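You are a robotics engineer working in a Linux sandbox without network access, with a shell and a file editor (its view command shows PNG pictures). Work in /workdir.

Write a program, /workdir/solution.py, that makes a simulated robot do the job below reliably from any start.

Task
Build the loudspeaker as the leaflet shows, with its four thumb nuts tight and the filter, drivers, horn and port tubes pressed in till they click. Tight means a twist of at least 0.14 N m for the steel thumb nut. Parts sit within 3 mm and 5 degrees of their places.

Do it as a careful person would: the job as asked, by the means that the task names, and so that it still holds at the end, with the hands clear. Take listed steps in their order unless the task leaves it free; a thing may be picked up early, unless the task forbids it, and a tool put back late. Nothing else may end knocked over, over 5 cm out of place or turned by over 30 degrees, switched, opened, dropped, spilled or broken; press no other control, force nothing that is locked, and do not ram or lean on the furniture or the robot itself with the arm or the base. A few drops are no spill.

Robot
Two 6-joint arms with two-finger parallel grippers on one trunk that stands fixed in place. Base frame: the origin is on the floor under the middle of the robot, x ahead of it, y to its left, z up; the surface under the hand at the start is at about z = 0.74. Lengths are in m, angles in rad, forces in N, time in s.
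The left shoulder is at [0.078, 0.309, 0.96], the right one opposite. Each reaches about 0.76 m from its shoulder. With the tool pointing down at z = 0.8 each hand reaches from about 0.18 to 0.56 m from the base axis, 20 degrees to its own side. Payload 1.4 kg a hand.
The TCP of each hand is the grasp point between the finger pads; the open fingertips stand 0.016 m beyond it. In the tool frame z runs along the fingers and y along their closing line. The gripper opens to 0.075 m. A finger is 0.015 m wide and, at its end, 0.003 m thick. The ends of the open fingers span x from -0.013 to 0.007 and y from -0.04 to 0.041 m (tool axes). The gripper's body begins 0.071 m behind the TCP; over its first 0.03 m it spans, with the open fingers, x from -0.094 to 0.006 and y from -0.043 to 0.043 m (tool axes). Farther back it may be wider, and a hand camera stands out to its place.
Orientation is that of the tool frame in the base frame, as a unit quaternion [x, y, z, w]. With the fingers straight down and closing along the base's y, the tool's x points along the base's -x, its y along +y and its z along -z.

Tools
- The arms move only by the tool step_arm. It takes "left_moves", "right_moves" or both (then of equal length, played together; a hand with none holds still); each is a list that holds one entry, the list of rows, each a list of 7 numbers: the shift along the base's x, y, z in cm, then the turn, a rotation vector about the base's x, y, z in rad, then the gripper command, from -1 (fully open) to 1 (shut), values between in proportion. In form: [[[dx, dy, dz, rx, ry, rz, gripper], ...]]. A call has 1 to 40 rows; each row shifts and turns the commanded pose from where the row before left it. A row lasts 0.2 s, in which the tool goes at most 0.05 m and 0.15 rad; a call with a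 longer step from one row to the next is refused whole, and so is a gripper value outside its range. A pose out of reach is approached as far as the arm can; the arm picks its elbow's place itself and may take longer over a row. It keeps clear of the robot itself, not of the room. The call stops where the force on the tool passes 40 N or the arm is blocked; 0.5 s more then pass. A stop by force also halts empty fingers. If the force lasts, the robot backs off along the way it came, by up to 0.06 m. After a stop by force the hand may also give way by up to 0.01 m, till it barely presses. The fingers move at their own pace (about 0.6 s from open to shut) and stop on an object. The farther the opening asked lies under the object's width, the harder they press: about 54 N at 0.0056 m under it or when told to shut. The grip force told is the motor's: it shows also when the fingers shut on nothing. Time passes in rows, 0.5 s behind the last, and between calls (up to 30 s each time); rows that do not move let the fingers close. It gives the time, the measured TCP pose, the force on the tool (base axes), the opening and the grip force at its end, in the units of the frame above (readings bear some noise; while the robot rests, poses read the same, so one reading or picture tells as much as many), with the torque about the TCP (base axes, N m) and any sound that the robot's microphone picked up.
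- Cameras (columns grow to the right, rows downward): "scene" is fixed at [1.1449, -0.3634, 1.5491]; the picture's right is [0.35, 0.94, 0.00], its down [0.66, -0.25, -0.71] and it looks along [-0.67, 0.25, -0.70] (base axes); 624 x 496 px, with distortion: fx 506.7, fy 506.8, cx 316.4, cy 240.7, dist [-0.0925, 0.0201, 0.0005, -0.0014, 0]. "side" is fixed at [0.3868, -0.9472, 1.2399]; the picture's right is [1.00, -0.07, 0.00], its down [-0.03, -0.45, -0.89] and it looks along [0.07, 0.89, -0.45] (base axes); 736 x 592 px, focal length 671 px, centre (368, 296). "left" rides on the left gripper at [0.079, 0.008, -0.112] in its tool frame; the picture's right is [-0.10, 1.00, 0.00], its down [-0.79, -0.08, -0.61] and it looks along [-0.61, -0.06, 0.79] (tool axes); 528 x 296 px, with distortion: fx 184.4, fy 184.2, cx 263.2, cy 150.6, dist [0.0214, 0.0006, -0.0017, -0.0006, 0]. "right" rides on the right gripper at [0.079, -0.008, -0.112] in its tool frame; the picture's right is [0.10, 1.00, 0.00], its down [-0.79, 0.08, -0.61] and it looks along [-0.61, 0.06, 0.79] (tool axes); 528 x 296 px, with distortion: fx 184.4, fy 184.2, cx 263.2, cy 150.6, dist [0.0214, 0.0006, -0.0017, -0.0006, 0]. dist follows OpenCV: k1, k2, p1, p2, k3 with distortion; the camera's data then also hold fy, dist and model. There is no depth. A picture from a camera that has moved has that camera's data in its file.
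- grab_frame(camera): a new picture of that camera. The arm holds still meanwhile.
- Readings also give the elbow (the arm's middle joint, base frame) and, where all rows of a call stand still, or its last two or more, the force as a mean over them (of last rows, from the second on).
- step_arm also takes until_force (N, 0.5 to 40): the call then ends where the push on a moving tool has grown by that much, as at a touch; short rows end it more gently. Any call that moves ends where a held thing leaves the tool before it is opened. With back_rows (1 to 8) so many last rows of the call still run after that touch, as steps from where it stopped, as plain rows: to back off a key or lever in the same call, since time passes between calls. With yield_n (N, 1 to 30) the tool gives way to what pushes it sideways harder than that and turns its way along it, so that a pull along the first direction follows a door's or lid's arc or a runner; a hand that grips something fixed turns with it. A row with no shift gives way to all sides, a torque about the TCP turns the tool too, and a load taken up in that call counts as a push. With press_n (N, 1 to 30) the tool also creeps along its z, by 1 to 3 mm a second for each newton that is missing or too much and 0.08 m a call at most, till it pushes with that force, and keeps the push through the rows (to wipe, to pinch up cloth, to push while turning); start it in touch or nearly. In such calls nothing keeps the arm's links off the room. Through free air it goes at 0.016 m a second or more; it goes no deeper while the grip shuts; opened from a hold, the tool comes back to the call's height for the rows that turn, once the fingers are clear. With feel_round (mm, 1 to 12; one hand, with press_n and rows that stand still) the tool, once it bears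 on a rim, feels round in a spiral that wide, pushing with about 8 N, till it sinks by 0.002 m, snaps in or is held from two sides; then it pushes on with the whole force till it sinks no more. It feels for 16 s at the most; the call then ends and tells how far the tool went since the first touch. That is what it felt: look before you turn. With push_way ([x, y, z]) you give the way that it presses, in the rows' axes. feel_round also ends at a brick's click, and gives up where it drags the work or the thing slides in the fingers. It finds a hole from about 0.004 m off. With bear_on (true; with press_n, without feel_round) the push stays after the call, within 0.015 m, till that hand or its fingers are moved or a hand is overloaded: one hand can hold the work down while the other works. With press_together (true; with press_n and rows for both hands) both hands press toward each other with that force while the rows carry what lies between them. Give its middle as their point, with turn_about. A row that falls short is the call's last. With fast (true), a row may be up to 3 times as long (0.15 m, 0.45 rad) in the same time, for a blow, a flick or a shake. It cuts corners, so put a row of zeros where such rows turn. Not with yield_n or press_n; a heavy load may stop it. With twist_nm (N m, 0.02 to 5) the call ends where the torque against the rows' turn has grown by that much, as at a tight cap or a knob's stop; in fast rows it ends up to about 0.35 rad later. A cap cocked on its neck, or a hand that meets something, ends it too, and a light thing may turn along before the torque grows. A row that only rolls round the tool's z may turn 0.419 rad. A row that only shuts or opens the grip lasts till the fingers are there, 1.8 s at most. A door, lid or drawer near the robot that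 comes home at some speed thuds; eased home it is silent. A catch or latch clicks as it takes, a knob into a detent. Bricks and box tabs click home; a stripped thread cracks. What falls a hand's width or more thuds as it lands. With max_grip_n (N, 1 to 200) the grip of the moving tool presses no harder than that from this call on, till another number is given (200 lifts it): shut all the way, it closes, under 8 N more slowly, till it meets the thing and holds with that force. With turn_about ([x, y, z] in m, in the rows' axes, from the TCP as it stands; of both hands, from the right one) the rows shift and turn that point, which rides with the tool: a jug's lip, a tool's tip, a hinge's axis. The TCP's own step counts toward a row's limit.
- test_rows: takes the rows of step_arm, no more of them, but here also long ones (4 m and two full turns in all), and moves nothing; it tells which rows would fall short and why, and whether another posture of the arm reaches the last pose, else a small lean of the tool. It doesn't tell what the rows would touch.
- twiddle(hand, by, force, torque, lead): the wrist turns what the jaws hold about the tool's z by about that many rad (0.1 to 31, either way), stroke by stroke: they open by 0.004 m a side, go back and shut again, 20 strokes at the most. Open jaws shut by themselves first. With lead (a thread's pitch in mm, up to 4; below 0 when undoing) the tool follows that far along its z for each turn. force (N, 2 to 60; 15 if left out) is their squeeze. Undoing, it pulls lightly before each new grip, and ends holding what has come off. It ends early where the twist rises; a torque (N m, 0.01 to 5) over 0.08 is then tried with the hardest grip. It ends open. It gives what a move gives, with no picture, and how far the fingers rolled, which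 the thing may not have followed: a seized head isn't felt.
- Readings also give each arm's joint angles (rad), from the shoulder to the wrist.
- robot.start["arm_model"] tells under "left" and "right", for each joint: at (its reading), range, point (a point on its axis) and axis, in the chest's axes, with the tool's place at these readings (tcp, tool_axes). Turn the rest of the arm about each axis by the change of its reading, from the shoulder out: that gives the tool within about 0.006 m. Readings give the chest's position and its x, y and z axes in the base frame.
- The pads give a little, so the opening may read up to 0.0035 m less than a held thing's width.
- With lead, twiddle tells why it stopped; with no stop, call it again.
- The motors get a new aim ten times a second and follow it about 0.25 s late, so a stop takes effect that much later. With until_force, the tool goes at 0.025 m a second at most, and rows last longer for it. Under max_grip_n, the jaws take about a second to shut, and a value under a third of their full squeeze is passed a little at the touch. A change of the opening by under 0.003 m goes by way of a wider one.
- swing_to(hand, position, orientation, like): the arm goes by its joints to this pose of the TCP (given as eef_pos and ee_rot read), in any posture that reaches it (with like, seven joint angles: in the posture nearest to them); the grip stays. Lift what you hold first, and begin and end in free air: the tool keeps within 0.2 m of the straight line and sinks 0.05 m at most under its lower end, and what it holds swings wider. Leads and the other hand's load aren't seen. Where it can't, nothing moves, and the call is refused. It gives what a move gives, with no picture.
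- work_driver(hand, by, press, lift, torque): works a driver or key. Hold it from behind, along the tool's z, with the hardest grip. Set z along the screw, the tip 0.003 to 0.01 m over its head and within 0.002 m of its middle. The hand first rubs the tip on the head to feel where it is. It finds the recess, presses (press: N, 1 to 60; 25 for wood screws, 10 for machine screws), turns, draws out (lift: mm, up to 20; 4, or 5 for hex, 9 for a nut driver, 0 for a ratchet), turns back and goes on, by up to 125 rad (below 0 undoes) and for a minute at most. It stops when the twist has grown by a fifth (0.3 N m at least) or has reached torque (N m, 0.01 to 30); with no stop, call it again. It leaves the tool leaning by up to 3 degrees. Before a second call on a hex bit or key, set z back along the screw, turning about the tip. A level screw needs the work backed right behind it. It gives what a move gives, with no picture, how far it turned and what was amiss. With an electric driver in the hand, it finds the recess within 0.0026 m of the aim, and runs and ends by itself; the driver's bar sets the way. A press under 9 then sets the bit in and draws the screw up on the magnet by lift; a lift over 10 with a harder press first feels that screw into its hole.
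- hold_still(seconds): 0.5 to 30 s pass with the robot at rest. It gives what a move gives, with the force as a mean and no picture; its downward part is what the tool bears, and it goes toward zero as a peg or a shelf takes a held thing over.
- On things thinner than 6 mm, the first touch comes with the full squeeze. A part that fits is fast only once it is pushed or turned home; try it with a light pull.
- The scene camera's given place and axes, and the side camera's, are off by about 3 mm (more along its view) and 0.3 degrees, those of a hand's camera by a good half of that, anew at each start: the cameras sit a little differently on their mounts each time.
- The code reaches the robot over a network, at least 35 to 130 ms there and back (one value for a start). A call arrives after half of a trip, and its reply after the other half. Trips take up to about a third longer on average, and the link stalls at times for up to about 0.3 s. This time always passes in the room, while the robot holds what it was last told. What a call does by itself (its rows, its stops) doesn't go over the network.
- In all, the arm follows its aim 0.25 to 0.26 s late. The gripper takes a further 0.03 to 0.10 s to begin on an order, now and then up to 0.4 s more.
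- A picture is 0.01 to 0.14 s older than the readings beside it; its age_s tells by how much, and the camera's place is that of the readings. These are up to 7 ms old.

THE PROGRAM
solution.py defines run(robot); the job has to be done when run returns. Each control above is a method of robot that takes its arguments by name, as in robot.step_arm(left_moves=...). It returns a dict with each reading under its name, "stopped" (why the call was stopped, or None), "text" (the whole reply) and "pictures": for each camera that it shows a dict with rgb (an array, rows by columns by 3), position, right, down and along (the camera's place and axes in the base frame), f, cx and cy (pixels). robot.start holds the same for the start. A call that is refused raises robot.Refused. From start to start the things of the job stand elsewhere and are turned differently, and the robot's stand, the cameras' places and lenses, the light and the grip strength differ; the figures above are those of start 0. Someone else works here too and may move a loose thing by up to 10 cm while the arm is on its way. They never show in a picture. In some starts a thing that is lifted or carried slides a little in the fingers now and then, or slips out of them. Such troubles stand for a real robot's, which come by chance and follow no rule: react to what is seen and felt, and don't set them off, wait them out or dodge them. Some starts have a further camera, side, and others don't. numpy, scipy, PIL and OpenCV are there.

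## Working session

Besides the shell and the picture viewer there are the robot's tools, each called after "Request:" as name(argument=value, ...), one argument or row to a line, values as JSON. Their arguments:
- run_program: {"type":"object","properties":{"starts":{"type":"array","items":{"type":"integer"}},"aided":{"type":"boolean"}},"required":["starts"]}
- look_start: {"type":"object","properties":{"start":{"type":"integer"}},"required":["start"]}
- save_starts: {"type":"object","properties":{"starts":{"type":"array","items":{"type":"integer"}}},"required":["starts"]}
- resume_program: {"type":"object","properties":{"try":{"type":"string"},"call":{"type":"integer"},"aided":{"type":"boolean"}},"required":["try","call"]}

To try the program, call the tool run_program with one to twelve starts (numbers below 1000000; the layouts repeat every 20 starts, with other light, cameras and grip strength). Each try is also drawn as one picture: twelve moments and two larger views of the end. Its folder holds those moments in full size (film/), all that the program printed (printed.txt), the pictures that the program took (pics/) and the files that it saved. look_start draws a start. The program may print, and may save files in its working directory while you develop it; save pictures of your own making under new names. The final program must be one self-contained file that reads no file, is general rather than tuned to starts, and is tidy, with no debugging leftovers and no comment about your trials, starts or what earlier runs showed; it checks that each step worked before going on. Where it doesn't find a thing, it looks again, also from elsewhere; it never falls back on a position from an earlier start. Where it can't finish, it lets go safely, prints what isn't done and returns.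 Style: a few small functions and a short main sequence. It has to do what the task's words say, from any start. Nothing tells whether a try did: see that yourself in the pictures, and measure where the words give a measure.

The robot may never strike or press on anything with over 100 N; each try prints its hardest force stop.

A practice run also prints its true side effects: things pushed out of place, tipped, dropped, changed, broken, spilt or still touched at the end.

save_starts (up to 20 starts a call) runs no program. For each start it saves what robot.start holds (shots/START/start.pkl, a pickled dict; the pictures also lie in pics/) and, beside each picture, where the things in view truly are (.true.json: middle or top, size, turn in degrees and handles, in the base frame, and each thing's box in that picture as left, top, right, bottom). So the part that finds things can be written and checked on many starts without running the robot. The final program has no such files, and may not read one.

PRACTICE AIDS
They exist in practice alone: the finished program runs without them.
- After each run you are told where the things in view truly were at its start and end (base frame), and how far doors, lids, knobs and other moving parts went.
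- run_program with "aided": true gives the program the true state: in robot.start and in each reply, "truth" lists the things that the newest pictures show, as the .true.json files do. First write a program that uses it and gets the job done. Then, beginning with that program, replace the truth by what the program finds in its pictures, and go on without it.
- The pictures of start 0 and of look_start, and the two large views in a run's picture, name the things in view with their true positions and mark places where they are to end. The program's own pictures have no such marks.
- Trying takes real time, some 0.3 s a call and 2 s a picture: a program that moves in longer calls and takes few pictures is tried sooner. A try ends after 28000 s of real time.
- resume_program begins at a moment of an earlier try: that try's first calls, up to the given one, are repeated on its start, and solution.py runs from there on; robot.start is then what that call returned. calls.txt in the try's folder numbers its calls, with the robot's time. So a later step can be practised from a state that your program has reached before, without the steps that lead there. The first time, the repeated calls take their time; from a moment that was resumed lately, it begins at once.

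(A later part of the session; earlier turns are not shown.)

```bash
cd /workdir; for d in runs/030_*; do echo "== $d"; grep -h "TAKE pad\|SET pad\|TROUBLE\|TRACE\|squared" $d/log.txt | cut -c1-140 | awk '!/neither/||!s++'; grep -B9 "SET pad" $d/log.txt | grep "let go\|opening" | cut -c1-120; done
```

```text
== runs/030_start24
#34 t=50 TROUBLE dev.Trouble: the filter is not where it was < sight < grasp < move_part < fit_part
#39 t=56 TROUBLE dev.Trouble: neither arm can bring the filter to its place < plan_route < move_part < fit_part
== runs/030_start35
  #65 squared [4.9 0.0 5.0 0.0 0.2 0.0] level 54.2 w4.6 F[-1.1 -0.4 0.3] Mz-0.03 0
  #104 squared [3.4 0.0 5.5 0.0 -0.0 0.0] level 52.8 w4.9 F[-0.4 0.2 -0.1] Mz-0.06 0
#124 t=194 TAKE pad right worth 0.88 lean 12 drop 0 [486.1 -363.5 748.3]
#140 t=230 TAKE pad left worth 0.83 lean 31 drop 0 [384.6 2.9 773.1]
#161 t=265 SET pad seen [-1.2 0.4 0.3 1.3] T[0.0 0.8 0.0 1.0 0.0] 
#161 t=265 TAKE pad right worth 0.30 lean 18 drop 5 [561.6 -362.5 748.1]
#172 t=297 TROUBLE dev.Trouble: the pad is not in the fingers < check_grip < follow < move < line_up < set_in < move_part < fit_part
#181 t=311 TROUBLE dev.Trouble: neither arm can bring the pad to its place < plan_route < move_part < fit_part
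  #155 let go at [-0.6 0.0 3.2] T[0.0 0.8 0.0 0.0 2.0] w48.6 F[10.1 -3.2 1.2] Mz0.01
  opening pad 3.5
== runs/030_start39
  #63 squared [4.1 0.0 5.0 0.0 0.4 -0.0] level 53.1 w5.2 F[0.8 1.3 -0.5] Mz0.00 1
  #100 squared [3.5 0.0 3.6 -0.0 0.5 0.0] level 51.4 w4.8 F[0.6 -0.5 1.1] Mz0.01 0
#118 t=183 TAKE pad right worth 0.88 lean 12 drop 0 [483.3 -366.0 748.1]
#138 t=224 TAKE pad left worth 0.36 lean 40 drop 0 [376.8 0.4 773.2]
#170 t=274 SET pad seen [-0.3 -1.5 -0.0 -2.0] T[-1.1 -1.7 0.0 1.0 0.0] 
#170 t=274 TAKE pad right worth 0.84 lean 12 drop 0 [558.3 -364.8 748.2]
#191 t=310 SET pad seen [0.1 -0.4 0.0 -0.6] T[0.3 -0.4 0.0 -1.0 0.0] 
  #164 let go at [-0.0 -0.1 -1.6] T[-0.1 -1.6 0.0 -1.0 0.0] w48.4 F[-14.2 4.3 2.4] Mz0.00
  opening pad 1.5
  #185 let go at [0.2 0.8 1.5] T[0.3 -0.4 1.0 -1.0 0.0] w49.0 F[0.8 -0.3 2.0] Mz-0.02
  opening pad 6.5
== runs/030_start84
  #76 squared [3.8 0.0 5.6 -0.0 0.1 0.0] level 53.9 w5.2 F[-1.2 -0.1 0.1] Mz-0.03 1
  #124 squared [2.5 0.0 5.2 0.0 0.1 0.0] level 52.5 w5.1 F[0.0 0.6 -0.4] Mz0.00 0
#142 t=227 TAKE pad right worth 0.87 lean 12 drop 0 [484.6 -367.3 748.2]
#158 t=262 TAKE pad left worth 0.83 lean 31 drop 0 [381.5 -9.6 773.2]
#179 t=296 SET pad seen [-0.3 0.5 0.0 0.2] T[0.3 0.4 0.0 0.0 0.0] 
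#179 t=296 TAKE pad right worth 0.31 lean 31 drop 4 [560.1 -367.1 748.1]
#200 t=340 SET pad seen [0.1 -1.0 0.0 -0.0] T[-0.3 -0.4 0.0 0.0 0.0] 
  #173 let go at [-0.4 -0.1 1.8] T[0.3 0.4 0.0 0.0 1.0] w49.1 F[-2.3 1.7 0.0] Mz-0.02
  opening pad 1.5
  #194 let go at [0.6 0.2 4.2] T[-0.3 -0.4 4.0 0.0 2.0] w48.7 F[2.0 0.0 -0.6] Mz-0.01
  opening pad 1.5
== runs/030_start90
  #70 squared [3.4 0.0 4.2 -0.0 0.3 -0.0] level 53.8 w4.8 F[-0.2 -0.4 -0.4] Mz0.01 0
  #104 squared [3.8 0.0 4.5 0.0 0.4 0.0] level 52.8 w5.1 F[-1.2 0.7 0.1] Mz-0.06 1
#139 t=226 TAKE pad right worth 0.87 lean 12 drop 0 [485.5 -368.1 748.1]
#155 t=261 TAKE pad left worth 0.79 lean 34 drop 0 [389.0 -0.9 773.2]
#175 t=294 SET pad seen [-0.1 0.2 0.4 0.1] T[0.7 -0.1 0.0 1.0 0.0] 
#175 t=294 TAKE pad right worth 0.21 lean 18 drop 5 [560.5 -368.5 748.0]
#196 t=338 SET pad seen [0.9 -0.3 0.1 -0.0] T[2.2 -0.3 0.0 0.0 0.0] 
  #169 let go at [-0.1 0.2 1.4] T[-0.2 0.1 0.0 0.0 1.0] w48.6 F[1.7 -0.5 1.1] Mz0.00
  opening pad 1.5
  #190 let go at [0.0 -0.2 3.9] T[0.2 -0.1 2.0 0.0 4.0] w49.2 F[0.4 -0.3 0.8] Mz0.01
  opening pad 1.5
== runs/030_start95
  #63 squared [2.8 0.0 4.8 -0.0 0.2 0.0] level 52.2 w4.8 F[0.5 0.0 0.4] Mz0.02 1
  #100 squared [2.5 0.0 4.0 -0.0 0.5 -0.0] level 52.1 w5.0 F[-0.3 -0.5 -0.6] Mz0.00 1
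#143 t=260 TROUBLE dev.Trouble: the brace does not go in < set_in < move_part < fit_part
  #173 squared [3.4 0.0 5.5 -0.0 0.1 -0.0] level 52.3 w5.0 F[0.4 0.9 1.1] Mz-0.02 1
#205 t=361 TAKE pad right worth 0.88 lean 12 drop 0 [489.6 -365.7 748.0]
#226 t=401 TAKE pad left worth 0.83 lean 31 drop 0 [387.2 0.6 773.2]
#247 t=435 SET pad seen [0.2 1.6 0.0 0.1] T[1.1 1.7 0.0 0.0 0.0] 
#247 t=435 TAKE pad right worth 0.30 lean 18 drop 5 [565.1 -365.1 747.8]
#269 t=479 SET pad seen [0.5 -0.3 -0.1 0.2] T[-1.0 -0.7 0.0 0.0 0.0] 
  #241 let go at [-0.1 0.7 -0.2] T[1.1 1.7 0.0 0.0 0.0] w48.7 F[-3.8 2.0 -0.1] Mz0.00
  opening pad 1.5
  #263 let go at [-0.3 0.2 2.2] T[-1.0 -0.7 1.0 0.0 3.0] w48.9 F[-1.7 -0.2 0.4] Mz0.00
  opening pad 1.5
== runs/030_start98
#54 t=82 TROUBLE dev.Trouble: the brace is not in the fingers < check_grip < follow < lift < draw_out < move_part < fit_part
  #80 squared [5.1 0.0 3.2 0.0 0.3 0.0] level 52.0 w4.9 F[-0.5 0.0 0.2] Mz0.04 1
  #121 squared [2.1 0.0 6.0 -0.0 -0.3 0.0] level 52.2 w4.8 F[-1.0 -0.4 0.1] Mz0.03 0
#147 t=232 TAKE pad right worth 0.88 lean 12 drop 0 [481.2 -366.3 747.7]
#165 t=269 TAKE pad right worth 0.41 lean 43 drop 6 [381.0 -1.7 773.2]
#187 t=306 SET pad seen [-0.2 0.6 -0.0 0.1] T[-1.0 0.7 0.0 0.0 0.0] 
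#187 t=306 TAKE pad right worth 0.84 lean 12 drop 0 [556.7 -364.0 748.0]
#208 t=342 SET pad seen [1.1 -0.3 -0.2 -0.0] T[1.0 -0.7 0.0 0.0 0.0] 
  #180 let go at [0.6 0.5 6.4] T[-1.0 0.7 6.0 0.0 0.0] w48.8 F[0.2 0.1 1.0] Mz0.03
  opening pad 1.5
  #202 let go at [0.7 0.3 -0.2] T[1.0 -0.7 0.0 0.0 0.0] w48.8 F[-2.0 -0.6 0.7] Mz-0.01
  opening pad 6.5
== runs/030_start99
  #63 squared [4.4 0.0 5.3 -0.0 0.1 -0.0] level 54.4 w4.7 F[-0.7 0.4 -0.1] Mz-0.05 0
  #103 squared [3.8 0.0 5.3 0.0 0.0 0.0] level 54.2 w4.5 F[-1.5 -0.4 -0.1] Mz0.03 0
#131 t=210 TAKE pad right worth 0.87 lean 12 drop 0 [480.7 -366.1 748.0]
#150 t=250 TAKE pad left worth 0.39 lean 40 drop 0 [377.4 -60.5 773.2]
#177 t=292 SET pad seen [-3.7 -0.6 0.2 1.3] T[-2.2 -0.8 0.0 1.0 0.0] 
#177 t=292 TROUBLE dev.Trouble: neither arm can bring the pad to its place < plan_route < move_part < fit_part
  #171 let go at [0.6 -0.7 1.9] T[-0.1 -1.6 2.0 -1.0 1.0] w48.9 F[1.8 -0.5 0.5] Mz-0.04
  opening pad 1.5
```

```bash
cd /workdir; ls; wc -l src/*
```

```text
__pycache__
build.py
dev.py
dev_solution.py
dim.pkl
e1.py
ed.py
end022.txt
events.py
exp.py
exp2.py
f1.txt
f2.txt
faults.py
feas.py
fing.pkl
fing2.pkl
fr.py
free.pkl
freefit.py
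jerr.py
jl.py
kin.py
lag.py
lib_dev.py
mock.py
mock2.py
nutdata.py
old
ov.py
padplan.py
padplan2.py
pics
poses.pkl
rec.py
rel.py
replay.py
runs
score.py
shapes.py
shots
solution.py
src
start0
t.py
t2.py
tracing.py
v
vis.py
   75 src/a_geometry.py
  226 src/b_shapes.py
  264 src/c_vision.py
  286 src/d_arm.py
  155 src/e_bench.py
  132 src/f_plan.py
  139 src/g_find.py
  357 src/h_steps.py
   35 src/i_main.py
 1669 total
```

```bash
cd /workdir; cat src/f_plan.py src/h_steps.py
```

```text
# ---------------------------------------------------------------- choosing how to hold a part

@dataclass
class Kind:
    """How a kind of part is gripped and set in; lengths in mm."""
    width: float          # between the pads
    level: float          # of the fingertips above its foot
    folds: int            # how many turns about the upright look alike
    hover: float          # how high over its seat it is lined up
    entry: float          # how high over its seat it first meets something
    spare: float = 7      # between each pad and the part when the hand comes down
    yaws: tuple = (0,)    # the ways that the hand may lean
    across: float = 0     # where the pads' middle lies along the part's x
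    shifts: tuple = (3,)  # how far the fingertips may stand back from its middle
    rolls: tuple = (0,)   # how far the hand may be rolled while it takes the part
    landings: tuple = ((0, 0),)   # where reach is short: how far it may be tilted, and how high it may be let go
    play: float = 3       # between each pad and the part when it is let go
    deeper: float = 0     # how much lower the fingertips stand while it is taken


KINDS = {'filter': Kind(35.5, 11, 2, 75, 5, 8),
         'brace': Kind(5.5, 54, 2, 74, 66, 13, (90,), rolls=(0, 5, 10, 14, 17, 20, 23, 26), deeper=7),
         'pad': Kind(50.3, 10, 2, 75, 0, yaws=(90,), shifts=(3, 12, 20, 27), play=1.5,
                     landings=((0, 0), (0, 3), (0, 6), (2, 3), (2, 6), (4, 3), (4, 9), (6, 12))),
         'baffle': Kind(60.5, -4, 1, 30, 17, 6.5, (90, -90), -34.7),
         'nut': Kind(21, 3.5, 24, 16, 8),
         'driver': Kind(53.5, 39.5, 24, 44, 36),
         'horn': Kind(49.5, 39.5, 4, 44, 36),
         'port': Kind(31.5, 39, 24, 44, 36)}
LEANS = (12, 18, 6, 23, 0, 27, 31, 34, 37, 40, 43)


def grip_on(kind, yaw, lean, shift, roll=0.0):
    """The tool's pose in the part's frame."""
    tip = flat(kind.across * MM, 0, kind.level * MM, yaw * DEG)
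    return tip @ grip_pose((-shift * MM, 0, 0), 0, lean * DEG, roll * DEG)


def fitness(bench, arm, pose, opening, rise, without):
    """From 1 down to 0 or less: how well the arm can come straight down to a pose."""
    ease = arm.ease([pose, raised(pose, rise)]) / 0.05
    return ease if ease <= 0 else min(ease, bench.room(pose, opening, without) / 0.002, 1)


def opening_at(bench, pose, part, least):
    """The widest opening around a part that leaves the fingers room; the least is given in mm a side."""
    kind = KINDS[part.name]
    openings = (kind.width + 2 * np.arange(least, kind.spare + 0.1, 0.5)) * MM
    return max((opening for opening in openings if bench.room(pose, opening, part) > 0.002), default=openings[0])


def best_stance(bench, arm, part, place, grip, rolls, spare, rise):
    """The best of the ways to hold a part at that place with that grip: its worth, the part's turn and the hand's roll."""
    kind, best, ways = KINDS[part.name], (0, None, 0), []
    for angle in np.arange(kind.folds) * 2 * np.pi / kind.folds:
        askew = yaw_of(place) + angle + grip[0] * DEG - arm.bearing(place[:3, 3])
        if np.cos(askew) > -0.5:
            ways += [(0.9 + 0.1 * np.cos(askew) - 0.02 * roll, flat(0, 0, 0, angle), roll * np.sign(np.sin(askew))) for roll in rolls]
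    for worth, spin, roll in sorted(ways, key=lambda way: -way[0]):
        if worth > best[0]:
            worth *= fitness(bench, arm, place @ spin @ grip_on(kind, *grip, roll), (kind.width + 2 * spare) * MM, rise, part)
            best = max(best, (worth, spin, roll), key=lambda way: way[0])
    return best


@dataclass
class Plan:
    """How one arm takes a part and sets it down."""
    worth: float
    arm: Arm = None
    facing: np.ndarray = None   # the turn that brings the part's frame round to the hand
    take: np.ndarray = None     # the tool's pose in that frame as the part is taken
    grip: np.ndarray = None     # and while it is carried
    spin: np.ndarray = None     # that frame in the frame of the goal
    spare: float = 0            # the least between each pad and the part when the hand comes down, in mm


def plan_move(bench, arms, part, source, goal, rise=0.01, landings=Kind.landings, leans=LEANS):
    """How one of these arms can best take the part at the source and set it down at the goal."""
    kind = KINDS[part.name]
    best, lower = Plan(0.02), flat(0, 0, -kind.deeper * MM)
    spare = kind.play if size((source - goal)[:2, 3]) < 0.03 and part.name == 'pad' else kind.spare
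    grips = [((1 - 0.015 * i - 0.004 * shift - 0.03 * drop) * 0.8 ** tilt, (yaw, lean, shift), tilt, drop, arm)
             for i, lean in enumerate(LEANS) if lean in leans for yaw in kind.yaws for shift in kind.shifts
             for tilt, drop in landings for arm in arms]
    for worth, grip, tilt, drop, arm in sorted(grips, key=lambda g: -g[0]):
        if worth <= best.worth:
            break
        landing = frame((0, 0, (drop + 0.45 * kind.width * tilt * DEG) * MM), turn((0, -tilt * DEG, 0)))
        there, spin, _ = best_stance(bench, arm, part, goal @ landing, grip, (0,), kind.play, rise - drop * MM)
        if worth * there > best.worth:
            here, facing, roll = best_stance(bench, arm, part, source @ lower, grip, kind.rolls, spare, 0.01)
            if worth * there * here > best.worth:
                best = Plan(worth * there * here, arm, facing, lower @ grip_on(kind, *grip, roll), lower @ grip_on(kind, *grip), landing @ spin, spare)
    return best


def plan_route(bench, part, goal):
    """The next move toward the goal, and the place where the part is to be gripped anew, if it has to."""
    kind, arms, leans = KINDS[part.name], bench.arms, LEANS
    if part.name == 'nut':
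        arms = [bench.nearest_arm(goal)]
        leans = plan_strokes(bench, arms[0], part, goal)[:1]

    def last_move(source):
        return plan_move(bench, arms, part, source, goal, min(kind.hover, kind.entry + 12) * MM, kind.landings, leans)

    plan = last_move(part.pose)
    best = plan.worth, plan, None
    for spot in bench.resting_places(part)[:2]:
        if best[0] < 0.5 and part.name not in ('baffle', 'brace') and size(spot[:2, 3] - part.pose[:2, 3]) > 0.02:
            plan = plan_move(bench, bench.arms, part, part.pose, spot)
            best = max(best, (0.8 * min(plan.worth, last_move(spot).worth), plan, spot), key=lambda way: way[0])
    if best[1].arm is None:
        raise Trouble(f'neither arm can bring the {part.name} to its place')
    return best[1:]


def plan_strokes(bench, arm, nut, seat):
    """The lean, and the angles through which the hand can best turn a nut clockwise on its stud."""
    kind, ways = KINDS['nut'], []
    angles = arm.bearing(seat[:3, 3]) - yaw_of(seat) + np.arange(90, -91, -10) * DEG
    for lean in LEANS[:9]:
        grip, run = grip_on(kind, 0, lean, kind.shifts[0]), []
        for angle in angles:
            good = fitness(bench, arm, seat @ flat(0, 0, 0, angle) @ grip, (kind.width + 12) * MM, 0.008, nut) > 0.7
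            run = run + [angle] if good else []
            if len(run) > 3:
                ways.append((len(run) - 0.2 * abs(lean - 12), lean, run))
    if not ways:
        raise Trouble('there is no room to turn the nut')
    return max(ways, key=lambda way: way[0])[1:]
# ---------------------------------------------------------------- handling the parts

PITCH, THREAD = 0.001, 0.0055   # of the studs, and how high a nut sits on one before it is turned
TIGHT = 0.2                     # N m, with a margin over what the nuts need


def offset(arm, seat):
    """Where the foot of the held part is in the frame of its seat."""
    return (inverse(seat) @ arm.pose @ arm.hold)[:3, 3]


def scatter(count):
    """Points that spread evenly round the origin, the nearest first."""
    return count ** 0.5 * np.array([np.cos(2.4 * count), np.sin(2.4 * count)])


def grasp(bench, part, plan):
    """Comes down over the part by sight and closes the fingers on it."""
    arm = plan.arm
    bench.use(arm)
    part.pose = part.pose @ plan.facing
    arm.opening = opening_at(bench, part.pose @ plan.take, part, plan.spare)
    arm.travel(raised(part.pose @ plan.take, 0.035))
    bench.belief.loosen(part, STANDING)
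    bench.sight(arm, part)
    arm.settle(raised(part.pose @ plan.take, 0.035), 0.007, 1)
    arm.move(part.pose @ plan.take)
    bench.sight(arm, part)
    arm.settle(part.pose @ plan.take, tries=5)
    if (arm.pose - part.pose @ plan.take)[2, 3] > 0.005:
        raise Trouble(f'the fingers do not get down beside the {part.name}')
    slip = twist_to(inverse(plan.take), inverse(arm.pose) @ part.pose) * (1, 0, 1, 0, 1, 0)
    arm.grip(0)
    arm.held, arm.clicked = part, False
    arm.hold = arm.grasped = nudged(inverse(plan.grip), slip)
    bench.forget(part)
    arm.check_grip()


def line_up(bench, arm, seat, heights, landmark=None):
    """Brings the held part over the seat, which is asked anew after each look, and down to these heights."""
    for height in heights:
        tool = raised(seat(), height) @ inverse(arm.hold)
        arm.travel(tool) if height == heights[0] else arm.move(tool)
        view = bench.sight(arm, landmark) if landmark else bench.look(arm)
        if (arm.pose @ arm.hold)[2, 3] > TABLE + 0.05:
            bench.look_at_held(arm, view)
    arm.settle(raised(seat(), heights[-1]) @ inverse(arm.hold), (0.0012, 0.0012, 0.004))


def circle(arm, seat, radius, heights, forces, count=8):
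    """Leads the held part once round its seat while it pushes down."""
    angles = np.arange(1, count + 1) * 2 * np.pi / count
    poses = [seat @ flat(radius * np.cos(a), radius * np.sin(a), z, radius * np.sin(2 * a + radius / MM)) @ inverse(arm.hold)
             for a, z in zip(angles, np.linspace(*heights, count))]
    arm.push(poses, np.linspace(*forces, count), arm.hold[:3, 3])
    arm.check_grip()


def feed(arm, seat, low):
    """Lowers the held part to this height over its seat. Where it is caught, it circles ever wider."""
    radius, height = 0, offset(arm, seat)[2]
    while height > low and not arm.clicked:
        if radius > 0.014:
            return False
        if radius:
            circle(arm, seat, radius, (height, height), (1.5, 1.5), int(6 + 1.5 * radius / MM))
        else:
            circle(arm, seat, 0.0005, (height - 0.002, max(height - 0.007, low - 0.002)), (0.5, 0.5), 4)
        before, height = height, offset(arm, seat)[2]
        radius = 0 if before - height > 0.002 else max(radius * 1.35, 0.002)
    return True


def let_go(bench, arm):
    """Opens the fingers a little and draws the hand up; the part is where it was held."""
    part, kind, arm.held = arm.held, KINDS[arm.held.name], None
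    part.pose = arm.pose @ arm.hold
    if part.name == 'pad':   # a finger that brushed it would shift it
        arm.grip(opening_at(bench, arm.pose, part, kind.play))
        arm.lift(0.004, 0.001)
        arm.lift(0.01, 0.002)
    else:
        arm.grip(max(arm.width + 0.004, (kind.width + 2 * kind.play) * MM))
    bench.put(part, LOOSE)
    arm.lift(max(0.84 - apply(arm.pose, TIP)[2], 0.035))


def set_down(bench, arm, spot):
    """Stands the held part on a flat place."""
    part = arm.held
    line_up(bench, arm, lambda: spot, (0.025,))
    arm.move(raised(spot, -0.001) @ inverse(arm.hold), 0.006, free=False)
    let_go(bench, arm)
    part.pose = flat(*part.pose[:2, 3], spot[2, 3], yaw_of(part.pose))
    bench.put(part, STANDING)
    bench.look(arm, focus=part)


def draw_out(arm):
    """Draws the held brace from its rails: first inward, so that it takes the hand's slant with its foot in place."""
    tool = arm.pose_at(arm.aim)
    arm.move(frame((*(arm.held.pose - tool @ arm.hold)[:2, 3], 0.01)) @ tool, 0.006, free=False)
    arm.lift(0.035, 0.005)


def square_up(bench, arm):
    """Stands the held brace on a flat place, so that it sits square and at the right depth in the fingers."""
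    brace = arm.held
    brace.pose = bench.resting_places(brace)[-1] @ flat(0, 0, 0, -np.pi / 2)
    arm.travel(raised(brace.pose, 0.02) @ inverse(arm.hold))
    bench.look(arm)
    arm.grip(0, 12)
    arm.move(raised(brace.pose, 0.009) @ inverse(arm.hold), 0.004)
    for _ in range(3):
        height = offset(arm, brace.pose)[2]
        circle(arm, brace.pose, 0.001, (height - 0.001, height - 0.004), (1, 1.5), 5)
    standing = flat(*(arm.pose @ arm.hold)[:2, 3], brace.pose[2, 3], yaw_of(arm.pose @ arm.hold))
    arm.grip(0.009)
    arm.move(raised(standing, (KINDS['brace'].deeper - 2) * MM) @ inverse(arm.hold), 0.003)
    arm.grip(0)
    slip = twist_to(arm.hold, inverse(arm.pose) @ standing) * (1, 0, 1, 0, 1, 0)
    arm.hold = arm.grasped = nudged(arm.hold, slip)
    arm.check_grip()


def lay_in(bench, arm, seat):
    """Lays the held part down. As long as it lands too far off, it is lifted and aimed anew."""
    aim, on_cabinet = np.eye(4), inverse(bench.cabinet.pose) @ seat
    for count in range(6):
        if count:
            arm.move(raised(seat @ aim, 0.006) @ inverse(arm.hold), free=False)
        arm.move(raised(seat @ aim, -0.001) @ inverse(arm.hold), 0.004, free=False)
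        if count == 0:
            bench.look(arm)
            seat = bench.cabinet.pose @ on_cabinet
        miss = offset(arm, seat)[:2]
        if size(miss) < 0.001 + 0.0002 * count:
            return True
        aim = flat(*-0.6 * miss, 0) @ aim
    return False


def lay_on(bench, arm, seat):
    return feed(arm, seat, 0.003)


def slide_in(bench, arm, seat):
    """Feeds the held brace down its slots; a light grip lets them straighten it."""
    if not feed(arm, seat, 0.045):
        return False
    arm.grip(0, 6)
    if feed(arm, seat, 0.002):
        return True
    arm.grip(0)
    return False


def grip_anew(arm, seat):
    """Lets the held part sink into its hole and grips it anew, with the fingertips clear of the baffle."""
    part, arm.held = arm.held, None
    sunk = flat(*(arm.pose @ arm.hold)[:2, 3], seat[2, 3], yaw_of(arm.pose @ arm.hold))
    tool = raised(arm.pose, seat[2, 3] + (KINDS[part.name].level + 0.5) * MM - apply(arm.pose, TIP)[2])
    arm.grip(arm.width + 0.006)
    arm.move(tool)
    arm.settle(tool, (0.002, 0.002, 0.001), 4)
    arm.grip(0)
    arm.held = part
    arm.hold = arm.grasped = inverse(arm.pose) @ sunk
    arm.check_grip()


def snap_in(bench, arm, seat):
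    """Presses the held part in till it clicks. Each new try is set on a little to one side."""
    part, drift = arm.held, np.zeros(2)
    for count in range(9 if feed(arm, seat, 0.0055) else 0):
        aside = 0.0007 * scatter(count)
        spot = seat @ flat(*aside - drift, 0)
        if count % 3 == 1 and part.name != 'filter':
            grip_anew(arm, seat)
        if count:
            circle(arm, spot, 0, (0.009, 0.009), (-1, -1), 3)
            part.fast = offset(arm, seat)[2] < 0.0015
            if part.fast:
                break
            arm.move(raised(spot, 0.007) @ inverse(arm.hold), free=False)
        for forces in ((1, 4), (4, 8), (8, 12)):
            if not arm.clicked:
                circle(arm, spot, 0.0007, (0, 0), forces, 4)
        part.fast = arm.clicked
        circle(arm, spot, 0, (0, 0), (2, 0), 2)
        if part.fast:
            break
        drift += 0.4 * (offset(arm, seat)[:2] - aside).clip(-0.003, 0.003)
    return part.fast


def centred(arm, stud):
    """The stud's place, corrected by the fingers that are closed on its nut."""
    across = arm.pose[:3, 1] * (1, 1, 0)
    return frame(across * 0.7 * (across @ (apply(arm.pose, TIP) - stud[:3, 3]))) @ stud if arm.holds else stud


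def onto_stud(arm, stud, angles):
    """Turns the held nut through a stroke as it circles on the stud, till a light pull shows that the thread holds it."""
    phases = np.linspace(0, 1.4, len(angles)).clip(0, 1) * np.pi
    loop = 0.0035 * np.sin(phases)[:, None] * np.c_[np.cos(3 * phases), np.sin(3 * phases)]
    for count in range(6):
        spots = [stud @ flat(*point + 0.0014 * scatter(count), 0, angle) for point, angle in zip(loop, angles)]
        circle(arm, spots[0], 0.0005, (0.009, THREAD), (0.5, 0.5), 4)
        arm.push([raised(spot, THREAD) @ inverse(arm.hold) for spot in spots], 1, arm.hold[:3, 3])
        circle(arm, spots[-1], 0, (0.012, 0.016), (-1, -1), 3)
        if size(offset(arm, stud) - (0, 0, THREAD)) < 0.0065:
            circle(arm, spots[-1], 0, (THREAD, THREAD), (0, 0), 3)
            arm.held.turns += (angles[0] - angles[-1]) / (2 * np.pi)
            return True
        arm.follow([raised(spot, 0.016) @ inverse(arm.hold) for spot in spots[::-1]], free=False)
    return False


def nearest(arm, poses):
    """Which of these poses the hand's turn is nearest to."""
    return np.argmin([size(twist_to(arm.pose, pose)[3:]) for pose in poses])


def turn_nut(arm, poses, piece):
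    """Turns the held nut through a stroke, in pieces; tells whether it came to stand against the hand."""
    for start in range(1, len(poses), piece):
        part = poses[start:start + piece]
        if arm.push(part + part[-1:], 1 if arm.held.turns < 1.5 else 0, TIP):
            return False
        if arm.holds and arm.moment[2] > TIGHT:
            return True
    return False


def screw_down(bench, arm, seat):
    """Turns the held nut down its stud, stroke by stroke, till it twice in a row stands against a tight nut's twist."""
    nut, kind, stud = arm.held, KINDS['nut'], seat.copy()
    stud[:3, :3] = bench.cabinet.pose[:3, :3]
    lean, (first, *_, last) = plan_strokes(bench, arm, nut, stud)
    angles, grip = np.linspace(first, last, int((first - last) / 0.13) + 2), grip_on(kind, 0, lean, kind.shifts[0])

    def stroke():
        return [stud @ flat(0, 0, max(THREAD - 4 * nut.turns * PITCH, 0.001), angle) @ grip for angle in angles]

    if nut.turns < 1 and not onto_stud(arm, stud, angles):
        return False
    firm = False
    for _ in range(int(20 * np.pi / (first - last))):
        stud, arm.held = centred(arm, stud), None
        arm.grip(0.037)
        arm.follow(stroke()[nearest(arm, stroke())::-1])
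        arm.settle(stroke()[0], 0.0025, 1)
        arm.grip(0)
        arm.held, arm.hold = nut, inverse(arm.pose) @ stud @ flat(0, 0, max(THREAD - nut.turns * PITCH, 0), first)
        arm.check_grip()
        stud = centred(arm, stud)
        far_to_go = nut.turns + (first - last) / (2 * np.pi) < THREAD / PITCH + 0.2
        resists = turn_nut(arm, stroke(), 2 if firm else len(angles) if far_to_go else 4)
        nut.turns += (first - angles[nearest(arm, stroke())]) / (2 * np.pi)
        nut.fast, firm = firm and resists, resists and nut.turns > 3.5
        if nut.fast:
            return True
    raise Trouble('the nut does not get tight')


SEATING = {'filter': snap_in, 'brace': slide_in, 'pad': lay_in, 'baffle': lay_on, 'nut': screw_down,
           'driver': snap_in, 'horn': snap_in, 'port': snap_in}


def set_in(bench, plan, seat):
    """Sets the held part into its seat in the cabinet, lets go, and looks how it sits."""
    arm, cabinet, part, spin = plan.arm, bench.cabinet, plan.arm.held, plan.spin
    kind = KINDS[part.name]
    if part.name == 'nut':
        spin = flat(0, 0, 0, plan_strokes(bench, arm, part, cabinet.pose @ seat)[1][0])
    for _ in range(3):
        if not on_stud(bench, part, seat):
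            line_up(bench, arm, lambda: cabinet.pose @ seat @ spin, (kind.hover * MM - spin[2, 3], (kind.entry + 4) * MM), cabinet)
        if SEATING[part.name](bench, arm, cabinet.pose @ seat @ spin):
            break
    else:
        arm.lift(kind.hover * MM)
        raise Trouble(f'the {part.name} does not go in')
    let_go(bench, arm)
    if part.name == 'brace':   # its height shows only from the side
        arm.move(frame((0, 0.06 * arm.outward, 0.02)) @ arm.pose)
    if part.name == 'pad':     # both its ends show only from above
        arm, above = vantages(bench, part.pose, 0.875)[0]
        bench.use(arm)
        arm.travel(above)
    bench.belief.loosen(cabinet, spread(1, 0.1, 0.02, 0.3))
    part.pose = flat(*part.pose[:2, 3], (cabinet.pose @ seat)[2, 3], yaw_of(part.pose))
    bench.put(part, spread(3, 0.3, 0.1, 3) if part.name == 'pad' else spread(1, 3, 1, 1))
    bench.look(arm) if part.fast else bench.sight(arm, part)


def on_stud(bench, part, seat):
    return part.name == 'nut' and size((bench.cabinet.pose @ seat - part.pose)[:2, 3]) < 0.004


def move_part(bench, part, seat):
    """Takes the part to its seat, or to a place from where it can be taken there."""
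    plan, spot = plan_route(bench, part, bench.cabinet.pose @ seat)
    grasp(bench, part, plan)
    if part.name == 'brace':
        draw_out(plan.arm)
        square_up(bench, plan.arm)
    elif not on_stud(bench, part, seat):
        part.turns = 0
        plan.arm.lift(0.025, 0.005)
    set_in(bench, plan, seat) if spot is None else set_down(bench, plan.arm, spot @ plan.spin)


def free_hands(bench, seat):
    """Leaves a held part in its seat if it has got there, or else puts it back, and lifts the open hands."""
    for arm in bench.arms:
        if arm.held:
            arm.held.fast |= arm.clicked
            away = offset(arm, bench.cabinet.pose @ seat)
            if arm.holds and (size(away[:2]) > 0.01 or away[2] > KINDS[arm.held.name].entry * MM):
                set_down(bench, arm, arm.held.pose)
            else:
                let_go(bench, arm)
        if arm.pose[2, 3] < CLEAR:
            arm.lift(CLEAR - arm.pose[2, 3])


def sits(bench, part, seat, attempt):
    """Whether the part is in its place: fast, or, if it only lies there, seen to be near enough."""
    if SEATING[part.name] in (snap_in, screw_down):
        return part.fast
    error, folds = inverse(bench.cabinet.pose @ seat) @ part.pose, KINDS[part.name].folds
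    return size(error[:3, 3]) < min(0.0024 + 0.0001 * attempt if part.name == 'pad' else 1, 0.003) and np.cos(folds * yaw_of(error)) > np.cos(folds * 4 * DEG)


def fit_part(bench, name, seat):
    """Fits the handiest part of this kind; after a mishap it finds the part again and begins anew."""
    goal = bench.cabinet.pose @ seat
    part = min(bench.named(name), key=lambda thing: size(thing.pose[:2, 3] - (0.3, goal[1, 3])), default=Thing(name, goal))
    for attempt in range(8):
        for thing in (bench.cabinet, part):
            if thing not in bench.things:
                find_again(bench, thing, seat)
        try:
            if not sits(bench, part, seat, attempt):
                move_part(bench, part, seat)
        except Trouble as trouble:
            print(f'Trying again: {trouble}.')
            free_hands(bench, seat)
            bench.forget(part)
        if part.fast or part in bench.things and sits(bench, part, seat, attempt):
            bench.forget(part)
            bench.cabinet.shape.fitted.append((part.shape, inverse(bench.cabinet.pose) @ part.pose if name == 'pad' else seat))
            return
    raise Trouble(f'the {name} does not get into its place')
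```

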